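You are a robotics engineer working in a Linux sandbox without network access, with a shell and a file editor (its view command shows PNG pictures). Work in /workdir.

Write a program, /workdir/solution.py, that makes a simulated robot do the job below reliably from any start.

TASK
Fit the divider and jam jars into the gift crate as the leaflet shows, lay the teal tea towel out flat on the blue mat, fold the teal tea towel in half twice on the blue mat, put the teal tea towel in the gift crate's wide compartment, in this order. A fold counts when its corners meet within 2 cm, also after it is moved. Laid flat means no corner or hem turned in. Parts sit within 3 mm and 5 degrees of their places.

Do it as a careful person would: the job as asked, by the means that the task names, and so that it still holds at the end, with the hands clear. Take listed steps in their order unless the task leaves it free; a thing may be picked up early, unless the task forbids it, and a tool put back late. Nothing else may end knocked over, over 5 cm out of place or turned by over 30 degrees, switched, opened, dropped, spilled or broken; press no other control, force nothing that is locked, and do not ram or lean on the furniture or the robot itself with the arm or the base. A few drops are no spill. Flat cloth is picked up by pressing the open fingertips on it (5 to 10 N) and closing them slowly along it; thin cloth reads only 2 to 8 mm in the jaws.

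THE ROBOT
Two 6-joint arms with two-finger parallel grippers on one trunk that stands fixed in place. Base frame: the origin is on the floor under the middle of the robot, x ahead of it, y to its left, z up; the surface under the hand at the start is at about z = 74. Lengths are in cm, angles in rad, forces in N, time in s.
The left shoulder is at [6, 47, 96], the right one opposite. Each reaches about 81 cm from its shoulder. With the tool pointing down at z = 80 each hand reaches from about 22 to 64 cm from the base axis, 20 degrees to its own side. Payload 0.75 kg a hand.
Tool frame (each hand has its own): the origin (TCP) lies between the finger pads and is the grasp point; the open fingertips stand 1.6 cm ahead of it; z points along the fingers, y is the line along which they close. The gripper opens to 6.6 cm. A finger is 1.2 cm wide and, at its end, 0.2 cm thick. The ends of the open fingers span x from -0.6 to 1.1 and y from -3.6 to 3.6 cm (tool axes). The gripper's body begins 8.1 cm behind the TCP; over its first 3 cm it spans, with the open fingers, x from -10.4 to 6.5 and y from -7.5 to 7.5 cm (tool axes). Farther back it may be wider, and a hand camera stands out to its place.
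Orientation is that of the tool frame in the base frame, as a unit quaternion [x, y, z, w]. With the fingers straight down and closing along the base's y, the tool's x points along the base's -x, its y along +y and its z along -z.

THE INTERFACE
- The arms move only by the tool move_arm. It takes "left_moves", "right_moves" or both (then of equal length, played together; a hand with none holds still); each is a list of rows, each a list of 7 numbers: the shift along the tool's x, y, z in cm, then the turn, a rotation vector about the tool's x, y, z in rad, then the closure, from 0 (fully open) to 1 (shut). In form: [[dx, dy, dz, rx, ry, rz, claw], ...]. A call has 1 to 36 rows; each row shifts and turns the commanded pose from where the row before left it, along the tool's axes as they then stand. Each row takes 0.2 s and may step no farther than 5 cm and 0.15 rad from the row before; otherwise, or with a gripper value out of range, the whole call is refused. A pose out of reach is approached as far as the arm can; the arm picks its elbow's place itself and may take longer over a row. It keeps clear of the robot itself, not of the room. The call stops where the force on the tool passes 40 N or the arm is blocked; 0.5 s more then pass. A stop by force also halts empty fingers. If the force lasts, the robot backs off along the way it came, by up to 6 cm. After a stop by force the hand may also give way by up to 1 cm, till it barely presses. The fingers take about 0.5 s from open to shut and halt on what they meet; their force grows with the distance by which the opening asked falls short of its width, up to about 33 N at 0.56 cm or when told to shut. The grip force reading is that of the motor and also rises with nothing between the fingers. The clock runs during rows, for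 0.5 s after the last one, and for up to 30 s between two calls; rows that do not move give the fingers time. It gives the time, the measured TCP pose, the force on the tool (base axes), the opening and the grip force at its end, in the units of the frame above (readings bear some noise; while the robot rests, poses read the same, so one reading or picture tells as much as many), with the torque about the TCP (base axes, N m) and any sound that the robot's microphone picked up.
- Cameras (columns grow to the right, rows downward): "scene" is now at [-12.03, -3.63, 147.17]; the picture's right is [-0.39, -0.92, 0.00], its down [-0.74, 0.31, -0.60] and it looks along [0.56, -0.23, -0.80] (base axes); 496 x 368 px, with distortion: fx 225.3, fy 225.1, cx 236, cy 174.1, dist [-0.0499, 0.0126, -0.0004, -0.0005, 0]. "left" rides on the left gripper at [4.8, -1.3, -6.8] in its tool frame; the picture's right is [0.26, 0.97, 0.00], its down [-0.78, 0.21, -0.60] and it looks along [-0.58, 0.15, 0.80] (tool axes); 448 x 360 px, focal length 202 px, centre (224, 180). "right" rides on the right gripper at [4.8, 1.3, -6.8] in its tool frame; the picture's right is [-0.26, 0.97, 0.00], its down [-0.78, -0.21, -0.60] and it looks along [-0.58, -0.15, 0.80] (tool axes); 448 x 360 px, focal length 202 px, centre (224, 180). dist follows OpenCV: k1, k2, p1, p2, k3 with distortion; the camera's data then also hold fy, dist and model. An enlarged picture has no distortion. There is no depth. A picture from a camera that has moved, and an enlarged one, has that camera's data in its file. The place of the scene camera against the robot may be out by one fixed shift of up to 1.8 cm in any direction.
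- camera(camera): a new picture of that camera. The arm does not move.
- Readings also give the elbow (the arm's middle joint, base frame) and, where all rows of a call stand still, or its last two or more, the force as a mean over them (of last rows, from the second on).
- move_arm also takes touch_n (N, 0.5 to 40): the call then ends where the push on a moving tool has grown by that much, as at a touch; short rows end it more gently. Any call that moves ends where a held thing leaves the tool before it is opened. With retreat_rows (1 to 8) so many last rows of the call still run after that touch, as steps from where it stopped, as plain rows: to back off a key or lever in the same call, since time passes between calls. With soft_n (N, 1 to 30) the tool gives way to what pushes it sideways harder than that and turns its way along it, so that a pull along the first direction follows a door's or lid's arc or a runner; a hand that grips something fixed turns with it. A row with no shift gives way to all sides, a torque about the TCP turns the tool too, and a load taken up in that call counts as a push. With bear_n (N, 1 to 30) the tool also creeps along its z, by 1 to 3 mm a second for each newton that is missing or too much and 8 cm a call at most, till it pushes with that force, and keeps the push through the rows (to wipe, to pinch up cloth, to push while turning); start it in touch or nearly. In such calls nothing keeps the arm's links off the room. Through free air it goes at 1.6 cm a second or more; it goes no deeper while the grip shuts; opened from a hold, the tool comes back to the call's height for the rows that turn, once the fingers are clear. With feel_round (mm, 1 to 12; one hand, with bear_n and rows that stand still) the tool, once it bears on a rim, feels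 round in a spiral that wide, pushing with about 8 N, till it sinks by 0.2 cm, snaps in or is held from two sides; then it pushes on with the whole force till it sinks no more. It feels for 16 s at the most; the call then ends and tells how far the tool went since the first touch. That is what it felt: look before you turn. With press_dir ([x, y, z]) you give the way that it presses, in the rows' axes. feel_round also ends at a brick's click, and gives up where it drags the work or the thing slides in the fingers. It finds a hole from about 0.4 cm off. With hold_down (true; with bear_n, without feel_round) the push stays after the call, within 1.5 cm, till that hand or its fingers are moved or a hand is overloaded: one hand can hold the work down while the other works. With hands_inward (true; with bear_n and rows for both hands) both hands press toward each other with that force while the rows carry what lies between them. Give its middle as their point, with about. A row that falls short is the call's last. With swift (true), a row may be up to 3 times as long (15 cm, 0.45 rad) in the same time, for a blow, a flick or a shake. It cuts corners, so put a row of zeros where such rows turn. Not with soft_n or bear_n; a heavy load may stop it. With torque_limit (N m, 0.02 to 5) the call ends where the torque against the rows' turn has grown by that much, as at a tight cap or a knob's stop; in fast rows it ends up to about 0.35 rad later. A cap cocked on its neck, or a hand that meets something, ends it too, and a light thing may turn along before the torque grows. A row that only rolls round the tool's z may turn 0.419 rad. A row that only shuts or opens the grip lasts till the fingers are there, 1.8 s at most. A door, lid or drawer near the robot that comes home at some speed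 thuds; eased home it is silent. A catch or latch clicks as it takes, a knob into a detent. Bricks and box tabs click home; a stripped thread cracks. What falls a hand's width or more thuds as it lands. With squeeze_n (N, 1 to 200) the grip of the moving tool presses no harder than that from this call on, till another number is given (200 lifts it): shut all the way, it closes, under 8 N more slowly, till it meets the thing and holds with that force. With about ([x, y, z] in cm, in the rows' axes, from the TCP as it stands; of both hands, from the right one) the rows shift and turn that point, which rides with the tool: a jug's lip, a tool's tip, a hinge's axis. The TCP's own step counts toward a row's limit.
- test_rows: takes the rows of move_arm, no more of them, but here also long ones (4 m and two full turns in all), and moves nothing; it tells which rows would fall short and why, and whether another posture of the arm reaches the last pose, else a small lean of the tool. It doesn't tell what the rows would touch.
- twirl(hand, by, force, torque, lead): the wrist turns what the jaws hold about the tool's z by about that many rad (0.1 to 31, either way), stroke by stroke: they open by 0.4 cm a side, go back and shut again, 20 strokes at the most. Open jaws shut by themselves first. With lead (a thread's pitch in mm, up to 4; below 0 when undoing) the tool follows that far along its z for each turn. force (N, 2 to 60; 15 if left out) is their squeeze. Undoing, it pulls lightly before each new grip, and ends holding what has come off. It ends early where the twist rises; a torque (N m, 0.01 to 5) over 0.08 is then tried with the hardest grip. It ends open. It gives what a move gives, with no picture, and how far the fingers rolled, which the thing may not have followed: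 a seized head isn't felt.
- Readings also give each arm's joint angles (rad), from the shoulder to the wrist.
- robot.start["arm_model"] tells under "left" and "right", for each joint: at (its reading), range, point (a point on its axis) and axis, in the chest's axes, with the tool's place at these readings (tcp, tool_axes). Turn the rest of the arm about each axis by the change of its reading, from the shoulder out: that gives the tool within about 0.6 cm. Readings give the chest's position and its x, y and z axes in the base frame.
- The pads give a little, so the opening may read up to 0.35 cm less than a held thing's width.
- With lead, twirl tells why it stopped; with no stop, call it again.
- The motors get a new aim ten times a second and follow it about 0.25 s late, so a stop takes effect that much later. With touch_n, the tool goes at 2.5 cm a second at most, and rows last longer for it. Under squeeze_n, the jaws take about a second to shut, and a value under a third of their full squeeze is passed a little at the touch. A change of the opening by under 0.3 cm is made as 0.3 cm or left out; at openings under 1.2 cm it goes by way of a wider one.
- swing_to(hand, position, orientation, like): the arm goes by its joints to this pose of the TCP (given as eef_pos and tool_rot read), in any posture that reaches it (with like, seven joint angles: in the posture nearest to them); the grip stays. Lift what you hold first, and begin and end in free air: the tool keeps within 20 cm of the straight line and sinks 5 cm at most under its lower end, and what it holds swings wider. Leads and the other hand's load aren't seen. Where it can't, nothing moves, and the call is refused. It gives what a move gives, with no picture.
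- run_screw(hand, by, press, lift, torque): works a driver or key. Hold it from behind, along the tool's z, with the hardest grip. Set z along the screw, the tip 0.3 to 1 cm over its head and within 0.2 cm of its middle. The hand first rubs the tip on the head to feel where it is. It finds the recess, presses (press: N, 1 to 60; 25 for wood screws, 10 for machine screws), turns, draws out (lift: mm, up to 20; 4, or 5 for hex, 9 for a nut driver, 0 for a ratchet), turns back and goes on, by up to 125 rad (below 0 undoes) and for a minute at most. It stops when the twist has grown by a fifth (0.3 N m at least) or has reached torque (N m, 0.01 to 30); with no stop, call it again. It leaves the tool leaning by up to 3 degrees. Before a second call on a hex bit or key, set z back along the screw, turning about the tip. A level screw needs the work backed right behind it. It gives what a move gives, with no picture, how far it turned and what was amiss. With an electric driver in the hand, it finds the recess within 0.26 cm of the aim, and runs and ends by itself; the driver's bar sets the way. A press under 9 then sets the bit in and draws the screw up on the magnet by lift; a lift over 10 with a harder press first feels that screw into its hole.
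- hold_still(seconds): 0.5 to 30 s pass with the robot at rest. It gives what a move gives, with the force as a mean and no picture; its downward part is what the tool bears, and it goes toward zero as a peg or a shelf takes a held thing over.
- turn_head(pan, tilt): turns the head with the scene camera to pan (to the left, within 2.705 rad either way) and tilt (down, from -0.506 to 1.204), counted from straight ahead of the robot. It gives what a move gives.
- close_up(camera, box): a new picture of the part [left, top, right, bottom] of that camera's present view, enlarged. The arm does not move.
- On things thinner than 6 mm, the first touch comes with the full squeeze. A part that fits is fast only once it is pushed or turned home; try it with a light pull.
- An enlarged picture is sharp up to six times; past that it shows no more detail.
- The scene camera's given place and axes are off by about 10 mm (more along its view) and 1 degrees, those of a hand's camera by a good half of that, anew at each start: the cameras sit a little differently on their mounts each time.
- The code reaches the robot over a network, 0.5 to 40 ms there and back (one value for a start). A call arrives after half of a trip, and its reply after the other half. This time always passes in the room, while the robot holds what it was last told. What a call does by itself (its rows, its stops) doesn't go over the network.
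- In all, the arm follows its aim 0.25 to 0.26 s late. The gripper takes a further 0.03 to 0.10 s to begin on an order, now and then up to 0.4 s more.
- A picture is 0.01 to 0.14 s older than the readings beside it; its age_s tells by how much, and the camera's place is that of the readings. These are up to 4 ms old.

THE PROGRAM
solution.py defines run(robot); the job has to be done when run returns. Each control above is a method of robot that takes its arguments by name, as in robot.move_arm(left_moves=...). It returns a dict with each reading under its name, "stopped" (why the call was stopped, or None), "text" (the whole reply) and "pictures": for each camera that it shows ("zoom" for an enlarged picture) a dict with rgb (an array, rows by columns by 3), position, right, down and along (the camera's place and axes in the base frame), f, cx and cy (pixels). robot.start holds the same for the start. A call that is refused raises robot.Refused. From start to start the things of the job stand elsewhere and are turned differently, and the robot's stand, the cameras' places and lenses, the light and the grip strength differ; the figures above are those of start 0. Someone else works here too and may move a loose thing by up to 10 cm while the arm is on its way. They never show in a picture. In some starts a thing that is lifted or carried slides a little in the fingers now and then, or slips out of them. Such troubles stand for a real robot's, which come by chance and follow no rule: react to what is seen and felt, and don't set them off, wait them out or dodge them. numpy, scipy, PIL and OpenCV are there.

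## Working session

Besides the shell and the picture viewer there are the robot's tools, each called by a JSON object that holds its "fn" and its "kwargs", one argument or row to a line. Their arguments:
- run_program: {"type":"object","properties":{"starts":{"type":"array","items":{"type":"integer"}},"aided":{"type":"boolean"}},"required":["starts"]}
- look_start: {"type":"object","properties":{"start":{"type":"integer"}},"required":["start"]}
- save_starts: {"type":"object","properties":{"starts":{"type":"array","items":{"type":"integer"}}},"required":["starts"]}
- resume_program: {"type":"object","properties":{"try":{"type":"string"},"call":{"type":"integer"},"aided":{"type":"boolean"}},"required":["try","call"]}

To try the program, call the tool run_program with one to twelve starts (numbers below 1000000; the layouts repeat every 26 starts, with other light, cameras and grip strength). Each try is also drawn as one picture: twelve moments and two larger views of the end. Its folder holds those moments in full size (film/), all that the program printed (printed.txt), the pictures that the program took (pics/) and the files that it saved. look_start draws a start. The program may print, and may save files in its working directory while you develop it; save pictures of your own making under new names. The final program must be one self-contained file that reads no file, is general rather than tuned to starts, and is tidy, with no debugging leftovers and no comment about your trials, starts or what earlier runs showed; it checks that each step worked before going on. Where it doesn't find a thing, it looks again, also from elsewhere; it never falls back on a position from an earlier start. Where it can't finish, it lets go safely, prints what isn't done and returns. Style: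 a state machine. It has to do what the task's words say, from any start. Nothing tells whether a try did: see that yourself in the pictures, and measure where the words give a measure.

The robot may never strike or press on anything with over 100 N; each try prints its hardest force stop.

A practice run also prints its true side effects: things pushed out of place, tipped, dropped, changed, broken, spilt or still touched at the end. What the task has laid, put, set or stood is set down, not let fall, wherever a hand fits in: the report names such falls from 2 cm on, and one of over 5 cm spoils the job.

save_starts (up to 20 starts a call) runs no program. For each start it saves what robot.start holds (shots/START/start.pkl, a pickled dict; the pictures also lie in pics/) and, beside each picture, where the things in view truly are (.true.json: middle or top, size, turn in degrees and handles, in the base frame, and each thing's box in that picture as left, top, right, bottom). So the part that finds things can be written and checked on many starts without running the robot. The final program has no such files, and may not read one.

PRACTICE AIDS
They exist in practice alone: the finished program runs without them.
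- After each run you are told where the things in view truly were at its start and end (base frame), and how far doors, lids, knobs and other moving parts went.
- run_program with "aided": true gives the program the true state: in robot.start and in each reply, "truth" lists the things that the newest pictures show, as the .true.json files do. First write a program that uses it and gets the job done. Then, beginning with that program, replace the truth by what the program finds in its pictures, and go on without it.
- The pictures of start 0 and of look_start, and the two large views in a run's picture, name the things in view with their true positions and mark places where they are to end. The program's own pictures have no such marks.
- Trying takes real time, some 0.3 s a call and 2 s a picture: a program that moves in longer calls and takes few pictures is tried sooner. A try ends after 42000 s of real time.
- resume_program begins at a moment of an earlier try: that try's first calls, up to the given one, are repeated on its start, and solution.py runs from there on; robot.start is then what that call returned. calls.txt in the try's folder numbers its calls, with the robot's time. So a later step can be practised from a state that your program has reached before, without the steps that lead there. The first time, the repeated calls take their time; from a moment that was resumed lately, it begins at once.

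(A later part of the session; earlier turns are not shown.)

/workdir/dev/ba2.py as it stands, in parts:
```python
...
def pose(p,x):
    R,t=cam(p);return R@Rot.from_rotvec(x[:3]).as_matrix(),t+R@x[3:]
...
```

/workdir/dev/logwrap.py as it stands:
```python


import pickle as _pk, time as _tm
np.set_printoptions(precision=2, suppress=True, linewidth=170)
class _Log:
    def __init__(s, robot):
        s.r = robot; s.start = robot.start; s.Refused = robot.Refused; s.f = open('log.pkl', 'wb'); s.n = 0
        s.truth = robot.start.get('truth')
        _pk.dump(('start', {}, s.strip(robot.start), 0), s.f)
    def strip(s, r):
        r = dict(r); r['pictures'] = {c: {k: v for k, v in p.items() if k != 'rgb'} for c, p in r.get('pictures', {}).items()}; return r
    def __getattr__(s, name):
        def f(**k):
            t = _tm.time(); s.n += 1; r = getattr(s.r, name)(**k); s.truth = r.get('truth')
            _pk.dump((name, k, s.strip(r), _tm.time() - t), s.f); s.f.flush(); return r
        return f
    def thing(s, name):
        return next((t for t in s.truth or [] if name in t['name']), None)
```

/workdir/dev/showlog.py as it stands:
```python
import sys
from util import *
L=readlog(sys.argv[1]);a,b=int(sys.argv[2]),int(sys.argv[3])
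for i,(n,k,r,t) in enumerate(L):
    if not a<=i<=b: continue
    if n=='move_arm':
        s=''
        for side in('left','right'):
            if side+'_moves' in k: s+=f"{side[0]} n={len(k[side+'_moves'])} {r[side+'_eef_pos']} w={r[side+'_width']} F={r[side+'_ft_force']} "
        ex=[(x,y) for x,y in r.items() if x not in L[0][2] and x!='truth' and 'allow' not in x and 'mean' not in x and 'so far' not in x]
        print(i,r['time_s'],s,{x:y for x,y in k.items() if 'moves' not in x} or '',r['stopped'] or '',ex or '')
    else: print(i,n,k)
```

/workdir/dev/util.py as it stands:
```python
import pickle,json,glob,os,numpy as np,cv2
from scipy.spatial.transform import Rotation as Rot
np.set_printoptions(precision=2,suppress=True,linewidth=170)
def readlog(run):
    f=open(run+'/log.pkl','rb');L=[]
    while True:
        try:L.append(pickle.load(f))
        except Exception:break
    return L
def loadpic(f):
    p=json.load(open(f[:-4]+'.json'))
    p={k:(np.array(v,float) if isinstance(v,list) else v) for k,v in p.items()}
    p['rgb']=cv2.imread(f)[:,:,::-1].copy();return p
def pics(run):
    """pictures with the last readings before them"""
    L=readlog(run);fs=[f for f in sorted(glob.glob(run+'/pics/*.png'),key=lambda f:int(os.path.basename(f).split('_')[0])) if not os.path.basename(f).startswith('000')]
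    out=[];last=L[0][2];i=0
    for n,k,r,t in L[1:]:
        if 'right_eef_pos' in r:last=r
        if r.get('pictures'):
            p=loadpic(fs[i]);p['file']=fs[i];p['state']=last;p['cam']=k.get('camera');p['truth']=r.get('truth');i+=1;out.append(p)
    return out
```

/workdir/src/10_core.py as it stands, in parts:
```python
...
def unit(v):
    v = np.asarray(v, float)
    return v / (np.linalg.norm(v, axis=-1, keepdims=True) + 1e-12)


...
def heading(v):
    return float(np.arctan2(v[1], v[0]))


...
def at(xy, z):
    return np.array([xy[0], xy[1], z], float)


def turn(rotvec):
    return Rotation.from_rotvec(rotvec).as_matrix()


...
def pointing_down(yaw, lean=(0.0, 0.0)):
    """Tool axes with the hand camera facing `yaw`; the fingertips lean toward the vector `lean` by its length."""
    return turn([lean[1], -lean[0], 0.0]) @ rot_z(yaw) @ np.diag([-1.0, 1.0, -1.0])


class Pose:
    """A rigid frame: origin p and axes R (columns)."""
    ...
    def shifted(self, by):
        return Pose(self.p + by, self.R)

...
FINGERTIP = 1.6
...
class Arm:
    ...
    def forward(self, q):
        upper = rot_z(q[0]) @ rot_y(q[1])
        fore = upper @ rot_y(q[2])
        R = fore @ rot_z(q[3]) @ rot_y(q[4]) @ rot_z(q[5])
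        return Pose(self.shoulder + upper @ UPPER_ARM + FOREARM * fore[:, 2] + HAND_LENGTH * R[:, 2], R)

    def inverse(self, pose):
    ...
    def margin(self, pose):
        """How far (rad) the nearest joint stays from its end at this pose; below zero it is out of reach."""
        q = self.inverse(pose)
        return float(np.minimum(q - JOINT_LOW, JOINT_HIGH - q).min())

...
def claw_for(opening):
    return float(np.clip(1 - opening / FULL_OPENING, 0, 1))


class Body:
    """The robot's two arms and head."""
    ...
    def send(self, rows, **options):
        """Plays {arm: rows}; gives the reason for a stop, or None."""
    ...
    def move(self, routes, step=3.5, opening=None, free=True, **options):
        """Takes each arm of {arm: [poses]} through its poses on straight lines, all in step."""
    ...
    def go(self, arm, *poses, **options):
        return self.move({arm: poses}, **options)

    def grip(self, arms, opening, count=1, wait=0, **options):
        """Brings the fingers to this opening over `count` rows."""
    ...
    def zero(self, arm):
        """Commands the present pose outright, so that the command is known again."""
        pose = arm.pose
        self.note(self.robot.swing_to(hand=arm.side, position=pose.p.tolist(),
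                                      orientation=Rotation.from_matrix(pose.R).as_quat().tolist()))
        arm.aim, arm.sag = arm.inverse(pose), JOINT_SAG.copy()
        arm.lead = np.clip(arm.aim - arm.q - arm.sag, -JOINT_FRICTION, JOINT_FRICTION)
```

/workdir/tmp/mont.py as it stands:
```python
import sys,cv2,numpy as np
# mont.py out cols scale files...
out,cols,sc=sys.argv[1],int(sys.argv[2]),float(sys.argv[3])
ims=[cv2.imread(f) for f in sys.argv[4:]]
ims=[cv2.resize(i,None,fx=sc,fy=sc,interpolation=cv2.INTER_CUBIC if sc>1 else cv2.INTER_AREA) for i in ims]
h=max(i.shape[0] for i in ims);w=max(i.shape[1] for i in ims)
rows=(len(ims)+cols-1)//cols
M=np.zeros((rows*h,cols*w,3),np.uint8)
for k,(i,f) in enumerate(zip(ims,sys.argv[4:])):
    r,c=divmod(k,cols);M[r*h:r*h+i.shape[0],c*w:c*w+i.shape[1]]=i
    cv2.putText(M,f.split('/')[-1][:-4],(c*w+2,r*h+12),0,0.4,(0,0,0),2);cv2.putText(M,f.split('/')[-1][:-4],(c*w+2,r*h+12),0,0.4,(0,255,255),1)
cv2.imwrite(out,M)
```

```bash
cd /workdir; head -22 runs/009_start0/printed.txt; python3 dev/showlog.py runs/009_start0 80 111 | grep -i stop | cut -c1-330 | head -4; P=runs/009_start0/pics; python3 tmp/mont.py tmp/m.png 3 1 $(ls $P/*zoom.png)
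```

```text
[0.03 0.12 0.29] [-0.02 -0.02 -0.1 ] [-0.04 -0.09 -0.12] [0.04 0.12 0.1 ] [ 0.   -0.01  0.02] [-0.15 -0.14 -0.16] [ 0.08  0.04 -0.04] [ 0.04  0.06 -0.02]
1.0 [-0.02  0.02  1.16] [2.37 3.12 4.78] [-2.46  4.4  -2.17  5.01 -2.63 -9.56]
0.5 [0.   0.04 0.61] [1.57 2.89 4.83] [-2.42  3.29  0.65  5.   -2.35 -9.5 ]
0.0 [-0.01  0.06  0.12] [2.23 3.18 4.88] [-2.37  2.39 -0.22  5.   -2.58 -9.46]
-0.5 [0.01 0.03 0.03] [-0.79 -0.23 16.41] [ -2.9   13.85   1.43   4.99 -13.7   -5.98]
-1.0 [0.04 0.04 0.02] [-12.44 -13.14  29.64] [ -1.96  28.06  -1.2    5.   -24.26  -0.04]
[-0.15 -0.25 -0.83] [ 0.01 -0.15 -0.35] [ 0.02 -0.09  0.05] [-0.09  0.04  0.15] [0.06 0.12 0.04] [ 0.04 -0.04  0.03] [-0.1  -0.05 -0.12] [-0.06  0.   -0.07]
1.0 [ 0.15 -0.01  1.12] [0.05 0.39 4.28] [ 0.39  2.5  -2.63  2.89  7.72 -4.62]
0.5 [0.15 0.15 0.61] [-18.46 -13.35   3.49] [-0.08 -3.17  8.51  1.72 -1.75 -2.01]
0.0 [0.17 0.14 0.35] [7.56 5.9  7.25] [-1.08 -0.33 10.4   3.05 -5.48 -3.19]
-0.5 [0.21 0.16 0.34] [-1.15 -0.09 12.84] [ -1.    10.66   8.99   3.02 -11.05  -7.08]
-1.0 [0.22 0.16 0.33] [-9.61 -6.07 18.35] [ -0.87  21.12   5.1    2.98 -17.63  -8.94]
-1.5 [0.27 0.18 0.31] [-5.11 -2.64 24.63] [ -0.76  30.54   4.08   4.95 -23.03 -13.81]
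[-0.11  0.11 -0.17] [ 0.16 -0.04 -0.04] [-0.12  0.12 -0.3 ] [-0.01 -0.05  0.28] [ 0.2  -0.11  0.3 ] [-0.15  0.14 -0.48] [-0.07  0.2  -0.36] [ 0.12 -0.2   0.25]
1.0 [-0.09 -0.08  1.3 ] [-1.23  1.86  4.5 ] [-0.13  6.63 -2.46  8.83 -2.58 -6.37]
0.5 [ 0.02 -0.22  0.9 ] [-6.85  8.14  3.94] [ 0.45  4.9   0.41  2.98 -0.72  5.12]
0.0 [-0.04 -0.07  0.34] [ 11.93 -15.68   8.14] [ 1.13  4.82  3.66  2.75 -4.89 -4.07]
-0.5 [ 0.05 -0.14  0.35] [-16.39  19.92   8.56] [-0.64 11.11  2.98  8.99 -9.5  -2.95]
-1.0 [ 0.06 -0.18  0.35] [-4.04  7.4  13.89] [ -0.78  21.49   2.71   3.32 -17.62  -6.22]
-1.5 [ 0.08 -0.2   0.34] [-5.81  9.48 19.09] [  0.17  31.13   0.27   3.04 -23.8   -5.16]
-2.0 [ 0.23 -0.39  0.35] [-13.39  19.41  23.87] [ 2.32 16.17  8.28  3.29  3.77  4.12]
[ 0.11 -0.5   0.02] [-0.05 -0.03 -0.17] [ 0.05 -0.07  0.04] [0.06 0.08 0.08] [-0.28  0.03 -0.09] [ 0.24 -0.03 -0.02] [ 0.04 -0.12  0.04] [-0.03  0.06 -0.01]
81 87.6 l n=4 [44.99, -3.08, 75.9] w=2.99 F=[5.4, -6.5, 3.8]   stopped in row 2 (left hand): the force on the tool passed its limit at 40 N (the readings are from after the stop); the commanded pose is now the measured one [('stopped in row 2 (left hand)', 'the force on the tool passed its limit at 40 N (the readings are from af
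98 107.3 l n=1 [29.95, 37.96, 75.66] w=2.99 F=[-3.5, 1.5, 1.8]   stopped in row 1 (left hand): the force on the tool passed its limit at 48 N (the readings are from after the stop); the commanded pose is now the measured one [('stopped in row 1 (left hand)', 'the force on the tool passed its limit at 48 N (the readings are from 
100 109.6 l n=1 [29.94, 37.95, 75.67] w=3.02 F=[-0.9, 0.3, 5.0]   stopped in row 1 (left hand): the force on the tool passed its limit at 54 N (the readings are from after the stop); the commanded pose is now the measured one [('stopped in row 1 (left hand)', 'the force on the tool passed its limit at 54 N (the readings are from
102 111.8 l n=1 [29.96, 37.93, 75.67] w=3.02 F=[-3.1, -0.4, 5.1]   stopped in row 1 (left hand): the force on the tool passed its limit at 56 N (the readings are from after the stop); the commanded pose is now the measured one [('stopped in row 1 (left hand)', 'the force on the tool passed its limit at 56 N (the readings are fro
```

View /workdir/tmp/m.png

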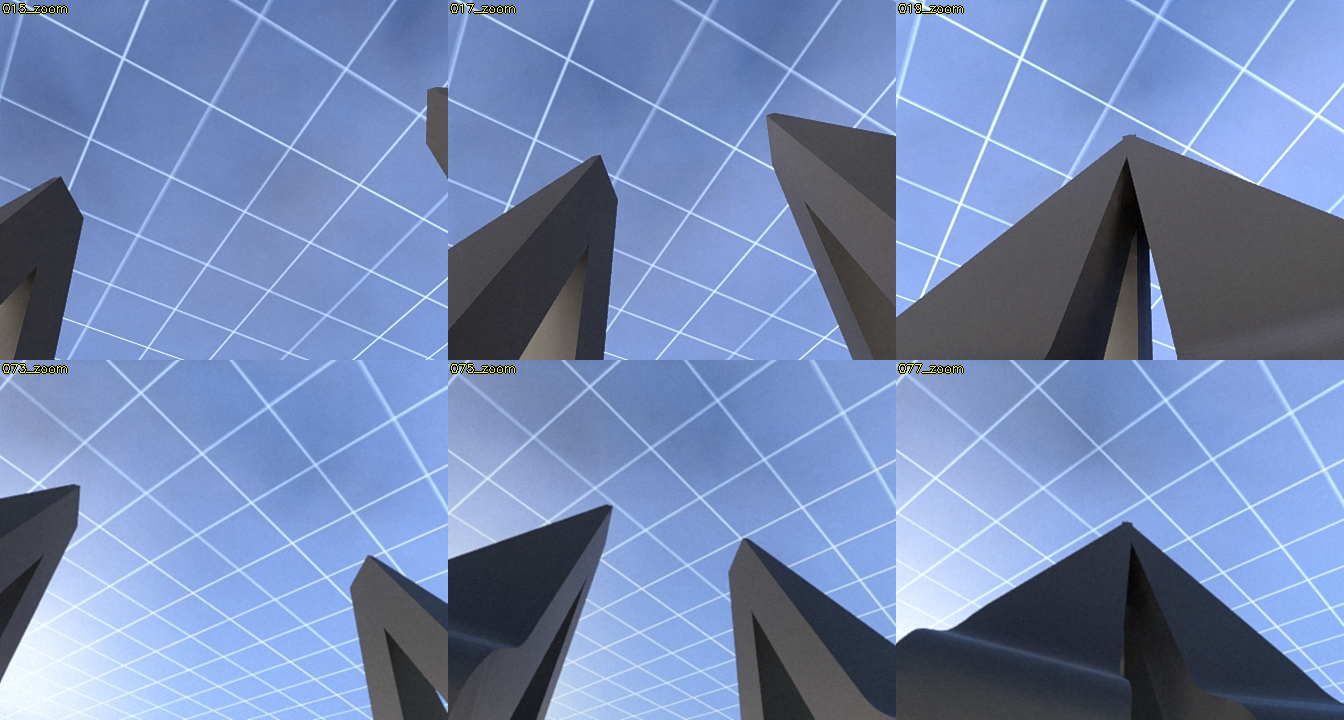

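```bash
cd /workdir; cat > dev/cl.py <<'E'
def reach(arm,tip,yaw,lmin=0):
    tip=np.array(tip,float)
    for l in np.arange(lmin,1.1,.02):
        Rm=pointing_down(yaw,l*unit((tip-arm.shoulder)[:2])); P=Pose(tip-FINGERTIP*Rm[:,2],Rm)
        if arm.margin(P)>.05: return P
    print('unreachable',tip)
class X:
    def __init__(s,robot):
        s.r=_Log(robot); s.b=Body(s.r); s.L,s.R=s.b.arms
        for a in s.b.arms: a.claw=claw_for(a.width) if a.width>1 else 1.
    def snap(s,tag='',box=[150,70,390,250]):
        s.r.close_up(camera='scene',box=box); t=s.r.thing('towel')
        print(s.r.n,tag,'w',s.L.width,s.R.width,t and [v for k,v in t.items() if k not in('name','box','corners')])
        if t: s.c=np.array(t['own_corners']); s.t=t
    def pinch(s,arm,xy,yaw,opening=3,force=6,count=10,pic=True,lift=4,lmin=0):
        b=s.b; P=reach(arm,at(xy,74.2),yaw,lmin)
        b.go(arm,P.shifted([0,0,10]),P.shifted([0,0,3]),opening=opening)
        b.go(arm,P.shifted([0,0,1.5]),step=1)
        st=b.go(arm,P.shifted([0,0,-1]),step=.3,free=False,touch_n=6); o=f'touch {arm.pose.p-P.p} {arm.force} {str(st)[:60]}'
        b.grip([arm],opening,count=4,bear_n=force); o+=f' bear {arm.pose.p-P.p} {arm.force}'
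        if pic: s.r.camera(camera=arm.side)
        b.grip([arm],0,count=count,wait=2,bear_n=force); o+=f' shut {arm.pose.p-P.p} {arm.force} w {arm.width}'
        if pic: s.r.camera(camera=arm.side)
        b.go(arm,P.shifted([0,0,lift]),step=1); o+=f' lift {arm.pose.p-P.p} w {arm.width}'
        if pic: s.r.camera(camera=arm.side)
        print(o); return arm.width>.08
    def both(s,pl,pr,yl=-.6,yr=.6,**k):
        st=s.b.move({s.L:[reach(s.L,p,yl) for p in np.reshape(pl,(-1,3))],s.R:[reach(s.R,p,yr) for p in np.reshape(pr,(-1,3))]},**k); s.snap(str(st))
    def home(s):
        s.b.move({s.L:[s.L.pose.shifted([0,0,6]),Pose([32,40,100],pointing_down(0))],s.R:[s.R.pose.shifted([0,0,6]),Pose([32,-40,100],pointing_down(0))]})
E
cat > dev/e5.py <<'E'
def run(robot):
    x=X(robot); b=x.b; L,R=b.arms
    b.move({L:[Pose([32,40,100],pointing_down(0))],R:[Pose([32,-40,100],pointing_down(0))]})
    for a in b.arms: b.zero(a)
    x.r.turn_head(pan=0.1,tilt=0.9); x.snap(); c=x.c
    for o in (3,4,5):
        if x.pinch(L,c[3][:2]+[0,2.2],-1.2,opening=o): break
    b.go(L,reach(L,[33,5,82],-1.2),reach(L,[34,-12,80],-1.2),reach(L,[34,-16,75.5],-1.2),step=2); x.snap('dragged')
    b.grip([L],4,count=3); x.home(); x.snap('released')
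E
cat src/10_core.py dev/logwrap.py dev/cl.py dev/e5.py > solution.py
```

```text
(no output)
```

{"fn": "run_program", "kwargs": {
  "starts": [0],
  "aided": true
}}

```text
start 0: the program ran to its end; ended at 54 s after 37 calls; force stops 0; side effects: none; picture: runs/010_start0/film.png
truly, at the start (base frame, cm): crate divider middle [51.5, -46.5, 77.0], turned 170.0 degrees; strawberry jam jar middle [39.1, -49.0, 78.0], turned 170.0 degrees; quince jam jar middle [44.8, -54.3, 78.0], turned 170.0 degrees; gooseberry jam jar middle [40.6, -40.1, 78.0], turned 170.0 degrees; rhubarb jam jar middle [47.7, -37.0, 78.0], turned 170.0 degrees; blackberry jam jar middle [46.2, -45.6, 78.0], turned 170.0 degrees; teal tea towel middle [45.3, 19.8, 75.5], its own corners [[56.1, 5.2, 74.1], [66.2, 19.0, 74.1], [25.9, 18.1, 74.1], [34.6, 8.8, 74.1]], 37% lying open; blue mat top [45.0, -7.0, 74.0], turned -90.0 degrees; gift crate's wide compartment top [45.5, -45.5, 74.6], turned 170.0 degrees; gift crate middle [49.0, -46.1, 76.1], turned 170.0 degrees
truly, at the end (base frame, cm): crate divider middle [51.5, -46.5, 77.0], turned 170.0 degrees; strawberry jam jar middle [39.1, -49.0, 78.0], turned 170.0 degrees; quince jam jar middle [44.8, -54.3, 78.0], turned 170.0 degrees; gooseberry jam jar middle [40.6, -40.1, 78.0], turned 170.0 degrees; rhubarb jam jar middle [47.7, -37.0, 78.0], turned 170.0 degrees; blackberry jam jar middle [46.2, -45.6, 78.0], turned 170.0 degrees; teal tea towel middle [42.3, 4.2, 74.6], its own corners [[65.5, 4.2, 74.1], [59.3, 20.3, 74.1], [17.1, 9.3, 74.1], [32.6, -19.5, 74.1]], 76% lying open; blue mat top [45.0, -7.0, 74.0], turned -90.0 degrees; gift crate's wide compartment top [45.5, -45.5, 74.6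], turned 170.0 degrees; gift crate middle [49.0, -46.1, 76.1], turned 170.0 degrees
5  w 6.59 6.59 [[45.3, 19.8, 75.5], 79.4, [[56.1, 5.2, 74.1], [66.2, 19.0, 74.1], [25.9, 18.1, 74.1], [34.6, 8.8, 74.1]], 0.37]
touch [-0.15 -0.14  0.06] [-4.   5.4  0.6] stopped in row 8 (left hand): the force on the tool changed  bear [-0.05 -0.33  0.06] [-7.4  9.6 13.5] shut [ 0.04 -0.55  0.03] [-3.6  4.7 11.4] w 0.0 lift [ 0.18 -0.27  3.09] w 0.0
touch [ 0.02 -0.16  0.07] [-4.1  3.8  0.7] stopped in row 8 (left hand): the force on the tool changed  bear [ 0.13 -0.31  0.04] [-8.3  9.  13.7] shut [ 0.21 -0.56  0.04] [-3.2  3.2 11.5] w 0.0 lift [-0.15  0.2   3.57] w 0.0
touch [-0.11  0.05  0.06] [-1.   0.2 -0.2] stopped in row 7 (left hand): the force on the tool changed  bear [ 0.08 -0.18  0.05] [-1.8  2.3 11.7] shut [ 0.07 -0.25  0.05] [-3.4  4.4 10.3] w 0.22 lift [-0.22  0.15  3.83] w 0.22
34 dragged w 0.22 6.59 [[42.3, 4.2, 74.7], 78.2, [[65.5, 4.2, 74.1], [59.3, 20.3, 74.1], [17.1, 9.2, 74.1], [32.2, -19.9, 75.2]], 0.75]
37 released w 4.03 6.59 [[42.3, 4.2, 74.6], 78.0, [[65.5, 4.2, 74.1], [59.3, 20.3, 74.1], [17.1, 9.3, 74.1], [32.6, -19.5, 74.1]], 0.76]
```

```bash
cd /workdir; cat > dev/last.sh <<'E'
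#!/bin/bash
# montage of the last run's pictures
D=$(ls -d runs/* | tail -1); python3 tmp/mont.py tmp/m.png ${1:-5} ${2:-0.6} $(ls $D/pics/*${3}*.png | grep -v '/000')
E
chmod +x dev/last.sh; dev/last.sh 3 0.7
```

```text
(no output)
```

View /workdir/tmp/m.png

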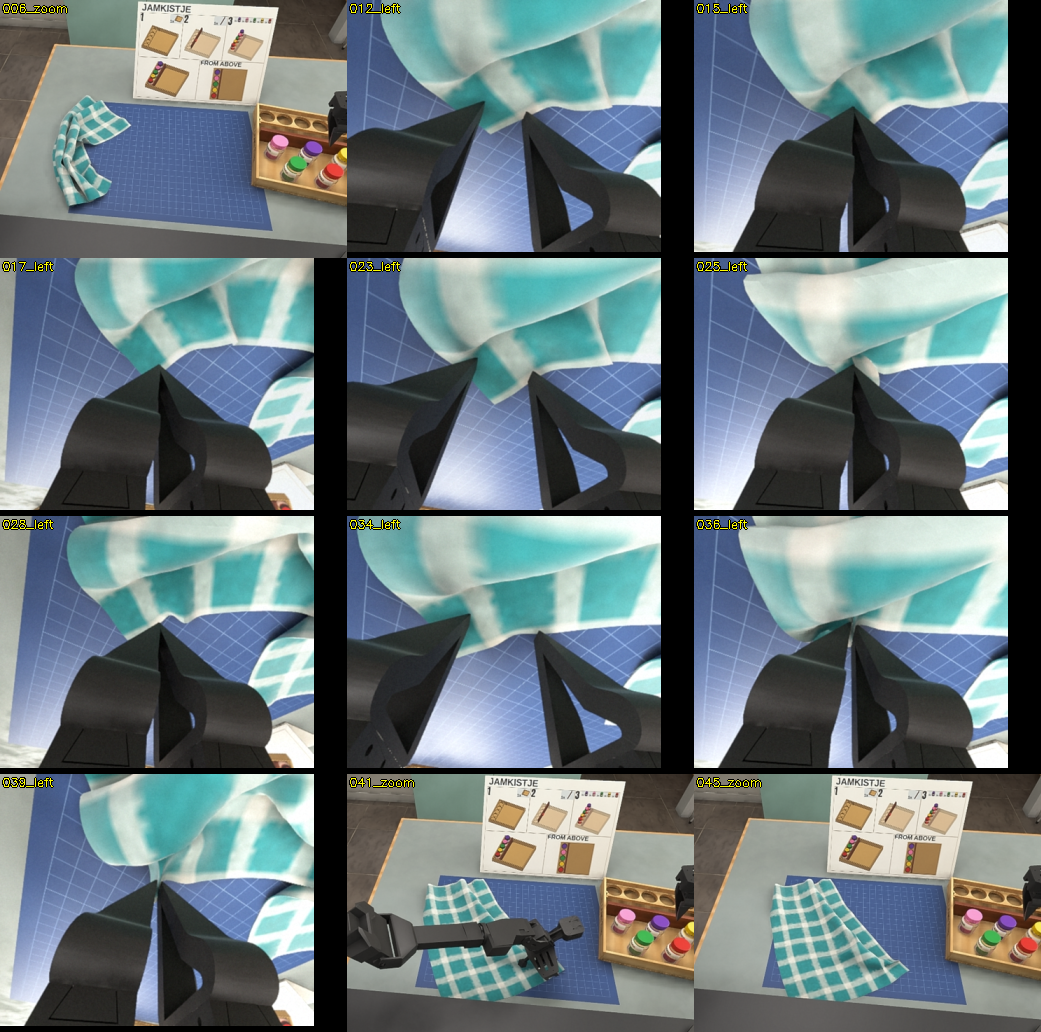

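```bash
cd /workdir; cat > dev/e6.py <<'E'
def run(robot):
    x=X(robot); b=x.b; L,R=b.arms
    for a in b.arms: b.zero(a)
    x.snap(); c=x.c
    for o in (5,6,6.6):
        x.snap(); c=x.c
        if x.pinch(L,c[0][:2]+[-3,1.3],-.62,opening=o): break
    b.go(L,reach(L,[58,10,80],-.6),step=2); x.snap()
    for o in (5,6,6.6):
        x.snap(); c=x.c
        if x.pinch(R,c[3][:2]+[.5,3],1.3,opening=o): break
    x.both([48,12,92],[40,-24,92],-.6,1.0,step=2)
    x.both([45,12,110],[45,-26,110],-.6,.6,step=2)
    x.both([45,13,110],[45,-27,110],-.6,.6,step=2)
    x.both([[28,13,110],[28,13,104],[36,13,96],[60,13,77]],[[28,-27,110],[28,-27,104],[36,-27,96],[60,-27,77]],-.6,.6,step=2)
    x.both([61,13,75],[61,-27,75],-.6,.6,step=1)
    b.grip([L,R],4,count=3); x.home(); x.snap('released')
E
cat src/10_core.py dev/logwrap.py dev/cl.py dev/e6.py > solution.py
```

```text
(no output)
```

{"fn": "resume_program", "kwargs": {
  "try": "runs/010_start0",
  "call": 37,
  "aided": true
}}

```text
start 0: the program ran to its end; ended at 104 s after 38 calls; force stops 0; side effects: none; picture: runs/011_start0/film.png
truly, at the start (base frame, cm): crate divider middle [51.5, -46.5, 77.0], turned 170.0 degrees; strawberry jam jar middle [39.1, -49.0, 78.0], turned 170.0 degrees; quince jam jar middle [44.8, -54.3, 78.0], turned 170.0 degrees; gooseberry jam jar middle [40.6, -40.1, 78.0], turned 170.0 degrees; rhubarb jam jar middle [47.7, -37.0, 78.0], turned 170.0 degrees; blackberry jam jar middle [46.2, -45.6, 78.0], turned 170.0 degrees; teal tea towel middle [45.3, 19.8, 75.5], its own corners [[56.1, 5.2, 74.1], [66.2, 19.0, 74.1], [25.9, 18.1, 74.1], [34.6, 8.8, 74.1]], 37% lying open; blue mat top [45.0, -7.0, 74.0], turned -90.0 degrees; gift crate's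 wide compartment top [45.5, -45.5, 74.6], turned 170.0 degrees; gift crate middle [49.0, -46.1, 76.1], turned 170.0 degrees
truly, at the end (base frame, cm): crate divider middle [51.5, -46.5, 77.0], turned 170.0 degrees; strawberry jam jar middle [39.1, -49.0, 78.0], turned 170.0 degrees; quince jam jar middle [44.8, -54.3, 78.0], turned 170.0 degrees; gooseberry jam jar middle [40.6, -40.1, 78.0], turned 170.0 degrees; rhubarb jam jar middle [47.7, -37.0, 78.0], turned 170.0 degrees; blackberry jam jar middle [46.2, -45.6, 78.0], turned 170.0 degrees; teal tea towel middle [46.2, -7.0, 74.1], its own corners [[61.3, 15.4, 74.6], [28.1, 14.5, 74.1], [31.8, -30.2, 74.1], [64.8, -28.2, 74.1]], 98% lying open; blue mat top [45.0, -7.0, 74.0], turned -90.0 degrees; gift crate's wide compartment top [45.5, -45.5, 74.6], turned 170.0 degrees; gift crate middle [49.0, -46.1, 76.1], turned 170.0 degrees
3  w 4.03 6.59 [[42.3, 4.2, 74.6], 78.0, [[65.5, 4.2, 74.1], [59.3, 20.3, 74.1], [17.1, 9.3, 74.1], [32.6, -19.5, 74.1]], 0.76]
4  w 4.03 6.59 [[42.3, 4.2, 74.6], 78.0, [[65.5, 4.2, 74.1], [59.3, 20.3, 74.1], [17.1, 9.3, 74.1], [32.6, -19.5, 74.1]], 0.76]
touch [ 0.49 -0.19  1.94] [ 3.9 -3.   0.5] stopped in row 2 (left hand): the force on the tool changed  bear [ 1.26 -0.79  1.95] [-20.9  14.4   4.4] shut [ 2.16 -1.31  0.69] [-22.3  17.3   5.9] w 3.02 lift [ 2.18 -1.33  0.71] w 0.22
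15  w 0.22 6.59 [[41.6, 5.1, 75.1], 79.3, [[57.5, 10.5, 77.5], [59.3, 20.3, 74.1], [17.1, 9.3, 74.1], [32.2, -19.9, 74.1]], 0.68]
16  w 0.22 6.59 [[41.6, 5.2, 75.1], 79.4, [[57.5, 10.5, 77.6], [59.3, 20.3, 74.1], [17.1, 9.3, 74.1], [32.2, -19.9, 74.1]], 0.68]
touch [-0.01  0.11 -0.05] [4.5 5.2 3.7] stopped in row 8 (right hand): the force on the tool changed bear [ 0.19  0.32 -0.06] [-1.6 -1.3 15.9] shut [-0.04  0.45 -0.03] [-3.4 -3.1 10.6] w 0.43 lift [-0.19  0.01  3.21] w 0.18
27 None w 0.22 0.18 [[40.4, -2.0, 82.6], 99.0, [[45.6, 13.6, 97.8], [48.5, 22.2, 74.1], [21.9, -13.9, 74.1], [39.0, -25.4, 93.9]], 0.37]
29 None w 0.22 0.18 [[43.9, -6.8, 95.8], 111.9, [[45.2, 11.8, 110.7], [42.1, 16.1, 80.0], [41.4, -28.4, 80.1], [43.8, -26.9, 111.9]], 0.08]
31 None w 0.22 0.18 [[44.0, -7.0, 96.0], 112.0, [[45.4, 12.3, 110.3], [42.5, 15.5, 79.6], [40.5, -28.4, 80.6], [44.0, -27.2, 112.0]], 0.08]
33 None w 0.22 0.18 [[45.9, -7.0, 74.4], 79.4, [[60.7, 13.2, 76.9], [27.8, 14.5, 74.1], [31.2, -30.0, 74.1], [60.2, -27.6, 79.4]], 0.95]
35 None w 0.22 0.18 [[46.2, -7.1, 74.1], 77.7, [[61.1, 12.6, 74.7], [28.1, 14.5, 74.1], [31.8, -30.2, 74.1], [60.9, -27.2, 77.7]], 0.96]
38 released w 4.03 3.96 [[46.2, -7.0, 74.1], 75.4, [[61.3, 15.4, 74.6], [28.1, 14.5, 74.1], [31.8, -30.2, 74.1], [64.8, -28.2, 74.1]], 0.98]
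```

```bash
cd /workdir; dev/last.sh 5 0.62
```

```text
(no output)
```

View /workdir/tmp/m.png

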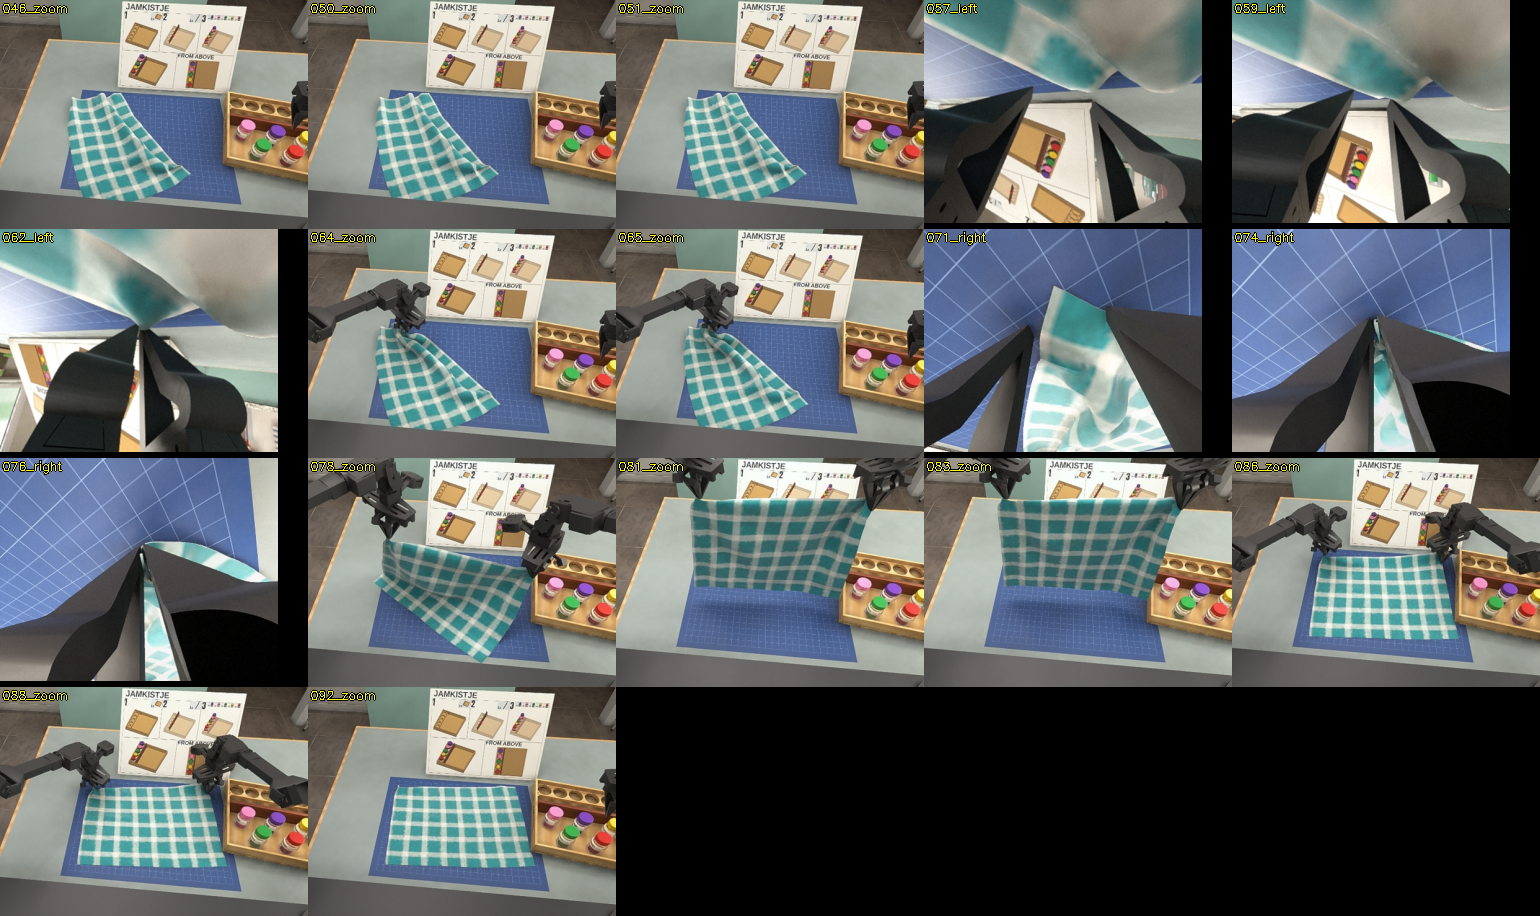

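```bash
cd /workdir; tail -2 runs/011_start0/calls.txt; cat > dev/e7.py <<'E'
def run(robot):
    x=X(robot); b=x.b; L,R=b.arms
    for a in b.arms: b.zero(a)
    x.snap(); c=x.c[:,:2]
    ml,mr=(c[0]+c[1])/2,(c[2]+c[3])/2; u=unit(mr-ml); yaw=heading(u)
    x.pinch(L,ml+2*u,yaw,opening=6.6,lift=1)
    x.pinch(R,mr-2*u,yaw+np.pi,opening=6.6,lift=1)
    a,e=ml+2*u,mr-2*u; k=dict(yl=-np.pi/2,yr=np.pi/2,step=1.5)
    x.both(at(a,84),at(e,84),yaw,yaw+np.pi,step=1.5)
    yl,yr=13.3,-27.3
    x.both([36,yl,92],[36,yr,92],**k)
    x.both([[36,yl,89],[40,yl,84],[50,yl,77]],[[36,yr,89],[40,yr,84],[50,yr,77]],**k)
    x.both([52,yl,75],[52,yr,75],**k)
    b.grip([L,R],4,count=3); x.home(); x.snap('released'); c=x.c[:,:2]
    ml,mr=(c[0]+c[1])/2,(c[2]+c[3])/2; u=unit(mr-ml); m=np.array(x.t['centre'][:2])
    x.pinch(R,m,0,opening=6.6,lift=3); x.snap()
    b.go(R,reach(R,at(m,86),0),step=1.5); x.snap()
    b.go(R,reach(R,at(m,99),0),step=1.5); x.snap()
    b.go(R,*[reach(R,at(m+[0,dy],z),0) for dy,z in((0,95),(-4,90),(-19,78),(-22,75))],step=1.5); x.snap()
    b.grip([R],4,count=3); x.home(); x.snap('released')
E
cat src/10_core.py dev/logwrap.py dev/cl.py dev/e7.py > solution.py
```

```text
74 104.5 s move_arm
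75 104.5 s close_up
```

{"fn": "resume_program", "kwargs": {
  "try": "runs/011_start0",
  "call": 75,
  "aided": true
}}

```text
start 0: the program ran to its end; ended at 186 s after 51 calls; force stops 0; side effects: none; picture: runs/012_start0/film.png
truly, at the start (base frame, cm): crate divider middle [51.5, -46.5, 77.0], turned 170.0 degrees; strawberry jam jar middle [39.1, -49.0, 78.0], turned 170.0 degrees; quince jam jar middle [44.8, -54.3, 78.0], turned 170.0 degrees; gooseberry jam jar middle [40.6, -40.1, 78.0], turned 170.0 degrees; rhubarb jam jar middle [47.7, -37.0, 78.0], turned 170.0 degrees; blackberry jam jar middle [46.2, -45.6, 78.0], turned 170.0 degrees; teal tea towel middle [45.3, 19.8, 75.5], its own corners [[56.1, 5.2, 74.1], [66.2, 19.0, 74.1], [25.9, 18.1, 74.1], [34.6, 8.8, 74.1]], 37% lying open; blue mat top [45.0, -7.0, 74.0], turned -90.0 degrees; gift crate's wide compartment top [45.5, -45.5, 74.6], turned 170.0 degrees; gift crate middle [49.0, -46.1, 76.1], turned 170.0 degrees
truly, at the end (base frame, cm): crate divider middle [51.5, -46.5, 77.0], turned 170.0 degrees; strawberry jam jar middle [39.1, -49.0, 78.0], turned 170.0 degrees; quince jam jar middle [44.8, -54.3, 78.0], turned 170.0 degrees; gooseberry jam jar middle [40.6, -40.1, 78.0], turned 170.0 degrees; rhubarb jam jar middle [47.7, -37.0, 78.0], turned 170.0 degrees; blackberry jam jar middle [46.2, -45.6, 78.0], turned 170.0 degrees; teal tea towel middle [47.8, -18.7, 75.2], its own corners [[51.1, 0.0, 74.2], [38.2, -11.7, 75.4], [40.9, -13.1, 74.1], [45.1, -23.0, 74.1]], 29% lying open; blue mat top [45.0, -7.0, 74.0], turned -90.0 degrees; gift crate's wide compartment top [45.5, -45.5, 74.6], turned 170.0 degrees; gift crate middle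 [49.0, -46.1, 76.1], turned 170.0 degrees
3  w 4.03 3.96 [[46.2, -7.0, 74.1], 75.4, [[61.3, 15.4, 74.6], [28.1, 14.5, 74.1], [31.8, -30.2, 74.1], [64.8, -28.2, 74.1]], 0.98]
touch [ 0.13 -0.13  0.09] [ 1.4 -0.9  1.4] stopped in row 7 (left hand): the force on the tool changed  bear [ 0.22 -0.22  0.08] [-7.4  7.1 12.1] shut [ 0.5  -0.47  0.03] [-12.   10.1  11.9] w 0.22 lift [ 0.27 -0.36  0.07] w 0.22
touch [0.11 0.01 0.  ] [-3.3 -1.6  1. ] stopped in row 7 (right hand): the force on the tool changed bear [ 0.29  0.1  -0.05] [-12.8  -6.8  12.9] shut [ 0.53  0.19 -0.04] [-10.1  -4.5  10.4] w 0.22 lift [0.25 0.14 0.  ] w 0.22
23 None w 0.22 0.22 [[47.0, -6.0, 78.4], 86.7, [[55.1, 17.6, 74.3], [39.1, 16.0, 74.1], [40.5, -29.2, 74.1], [57.5, -27.9, 74.1]], 0.51]
25 None w 0.22 0.22 [[36.1, -6.3, 85.1], 93.8, [[36.0, 16.9, 77.4], [33.6, 15.3, 79.4], [35.1, -29.4, 79.5], [36.6, -28.2, 77.4]], 0.15]
27 None w 0.22 0.22 [[44.2, -6.1, 74.8], 78.7, [[35.9, 17.0, 74.8], [37.7, 15.7, 74.4], [37.5, -29.1, 74.2], [37.3, -28.6, 74.1]], 0.46]
29 None w 0.22 0.22 [[45.4, -6.1, 74.5], 77.2, [[37.3, 17.1, 75.1], [39.2, 15.8, 74.7], [39.0, -29.3, 74.2], [38.5, -28.7, 74.1]], 0.47]
32 released w 4.03 4.03 [[45.5, -6.0, 74.4], 77.2, [[37.2, 17.0, 74.7], [39.1, 15.8, 74.4], [38.9, -29.1, 74.2], [38.3, -28.6, 74.1]], 0.49]
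touch [-0.03  0.11  0.12] [-10.6 -11.5   1. ] stopped in row 7 (right hand): the force on the tool changed bear [0.11 0.28 0.06] [-15.1 -15.4   7. ] shut [0.42 0.49 0.03] [-7.9 -9.   8.4] w 0.47 lift [-0.46 -0.1   1.72] w 0.22
42  w 4.03 0.22 [[45.5, -5.8, 74.5], 77.8, [[37.6, 16.4, 74.8], [39.1, 14.4, 74.3], [38.3, -26.6, 74.3], [38.4, -27.4, 74.1]], 0.46]
44  w 4.03 0.22 [[44.3, -5.9, 77.1], 87.9, [[38.0, 16.5, 74.2], [36.2, 7.3, 74.2], [34.3, -18.4, 74.1], [38.4, -27.4, 74.1]], 0.38]
46  w 4.03 0.18 [[45.7, -6.8, 83.9], 99.8, [[48.2, 6.1, 74.1], [38.7, -3.6, 77.6], [39.7, -8.9, 77.1], [46.3, -19.2, 74.1]], 0.16]
48  w 4.03 0.18 [[47.8, -14.8, 75.2], 77.7, [[49.2, 4.0, 74.3], [37.6, -8.4, 74.9], [40.5, -10.6, 74.1], [46.1, -19.8, 74.1]], 0.28]
51 released w 4.03 4.0 [[47.8, -18.7, 75.2], 78.4, [[51.1, 0.0, 74.2], [38.2, -11.7, 75.4], [40.9, -13.1, 74.1], [45.1, -23.0, 74.1]], 0.29]
```

```bash
cd /workdir; dev/last.sh 5 0.62
```

```text
(no output)
```

View /workdir/tmp/m.png

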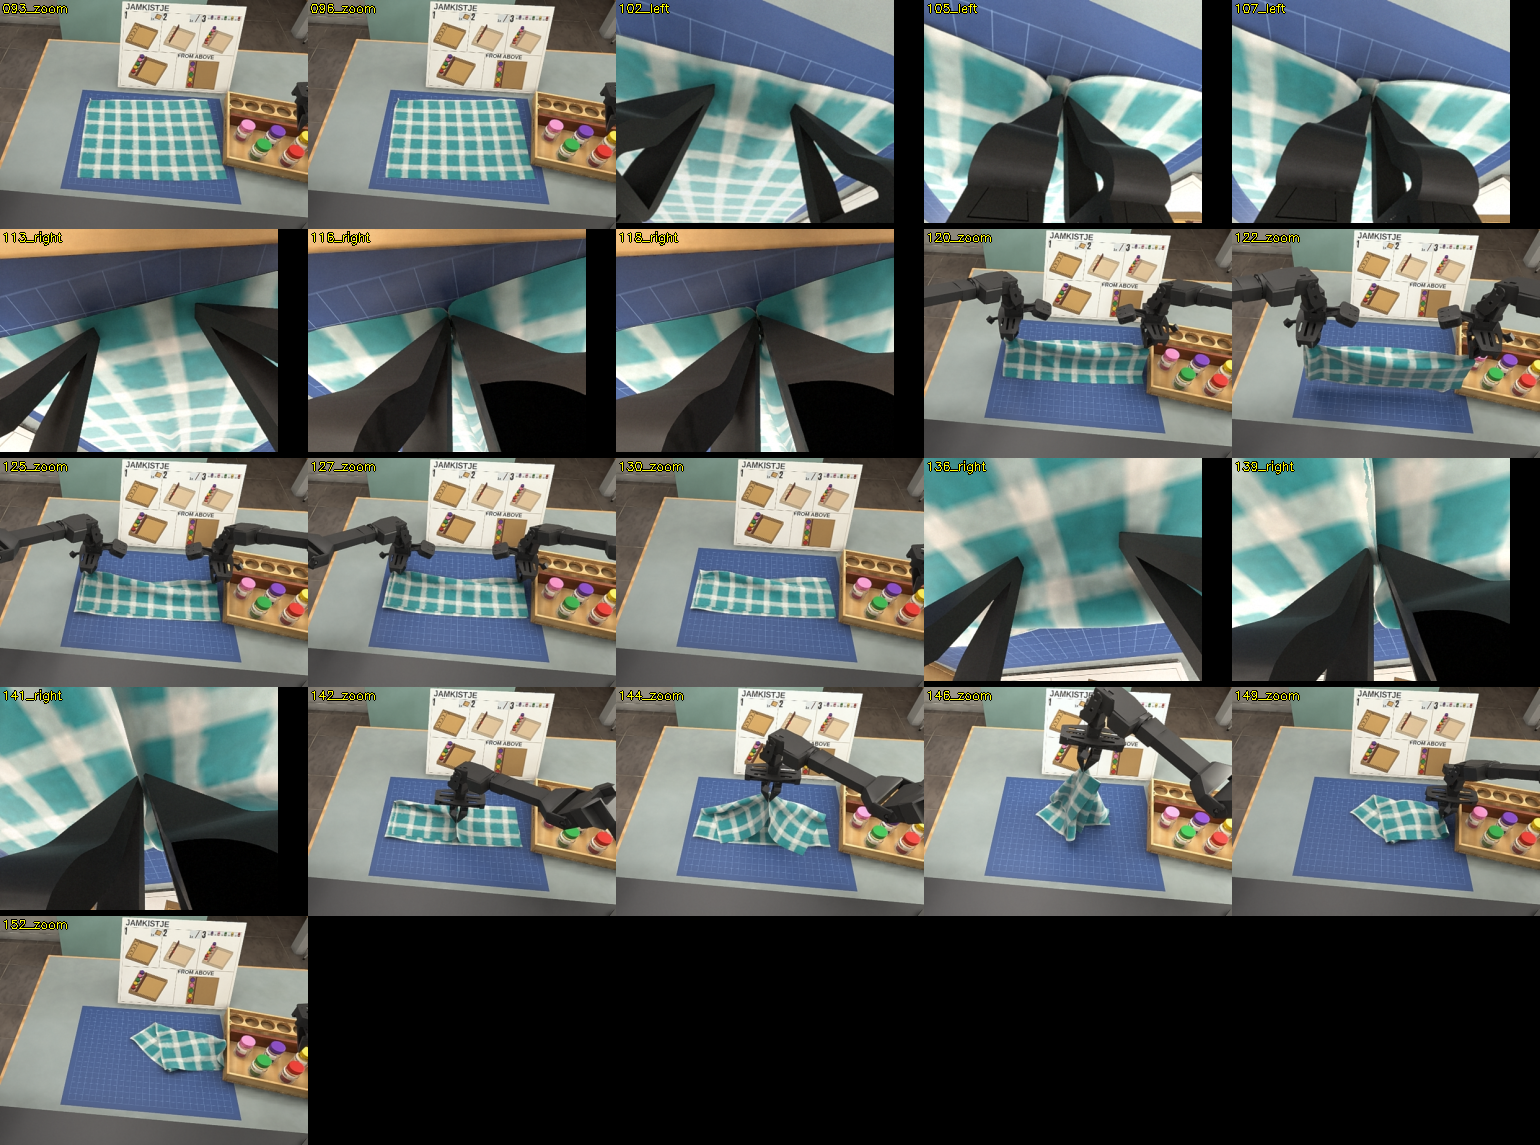

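```bash
cd /workdir; cat >> dev/cl.py <<'E'
    def sweep(s,arm,edge,out,yaw,inside=3,opening=6,force=6,count=10,lift=5,roll=0,frac=1,pic=1):
        """pin `inside` cm in from the edge point, sweep from outside"""
        b=s.b; out=unit(out); pin=np.array(edge)-out*inside; mid=pin+out*opening/2
        P=reach(arm,at(mid,74.2),yaw)
        if roll:
            Rm=turn(roll*np.array([-out[1],out[0],0]))@P.R; P=Pose(at(mid,74.2+abs(np.sin(roll))*opening/2)-1.6*Rm[:,2],Rm)
        b.go(arm,P.shifted([0,0,10]),P.shifted([0,0,3]),opening=opening)
        b.go(arm,P.shifted([0,0,1.5]),step=1)
        st=b.go(arm,P.shifted([0,0,-1]),step=.3,free=False,touch_n=6)
        b.grip([arm],opening,count=4,bear_n=force); o=f'bear {arm.pose.p-P.p}'
        if pic: s.r.camera(camera=arm.side)
        Rc=arm.forward(arm.aim).R; d=Rc.T@at(-out*frac*opening/2/count,0)
        rows=[[*map(float,d),0,0,0,float(c)] for c in np.linspace(arm.claw,1,count+1)[1:]]+[[0,0,0,0,0,0,1]]*2
        arm.aim=arm.inverse(arm.forward(arm.aim).shifted(at(-out*frac*opening/2,0))); arm.claw=1
        b.send({arm:rows},bear_n=force); o+=f' shut {arm.pose.p-P.p} w {arm.width}'
        if pic>1: s.r.camera(camera=arm.side)
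        s.held=P.shifted(at(-out*frac*opening/2,0))
        b.go(arm,s.held.shifted([0,0,lift]),step=1); o+=f' lift w {arm.width}'
        if pic: s.r.camera(camera=arm.side)
        print(o); return arm.width>.08
    def zoom(s,P,w=25):
        p=s.cam; d=np.array(P)-p['position']; z=d@p['along']; u,v=p['cx']+p['f']*(d@p['right'])/z,p['cy']+p['f']*(d@p['down'])/z
        s.snap(box=[int(u-w),int(v-.75*w),int(u+w),int(v+.75*w)])
    def scene(s): s.cam=s.r.camera(camera='scene')['pictures']['scene']
E
cat > dev/e8.py <<'E'
def run(robot):
    x=X(robot); b=x.b; L,R=b.arms
    for a in b.arms: b.zero(a)
    x.scene()
    for f,inside,roll in((.1,2,0),(.3,3,0),(.5,4,0),(.1,3,.1),(.3,2,.1)):
        x.snap(); c=x.c[:,:2]
        u=unit(c[1]-c[2]); out=np.array([-u[1],u[0]]); e=c[2]+f*(c[1]-c[2])
        x.sweep(R,e,out,heading(u),inside=inside,roll=roll); x.zoom(at(e,77))
        b.go(R,x.held.shifted([0,0,1]),step=1); b.grip([R],5,count=3); b.go(R,x.held.shifted([0,0,10]))
    x.snap()
E
cat src/10_core.py dev/logwrap.py dev/cl.py dev/e8.py > solution.py
```

```text
(no output)
```

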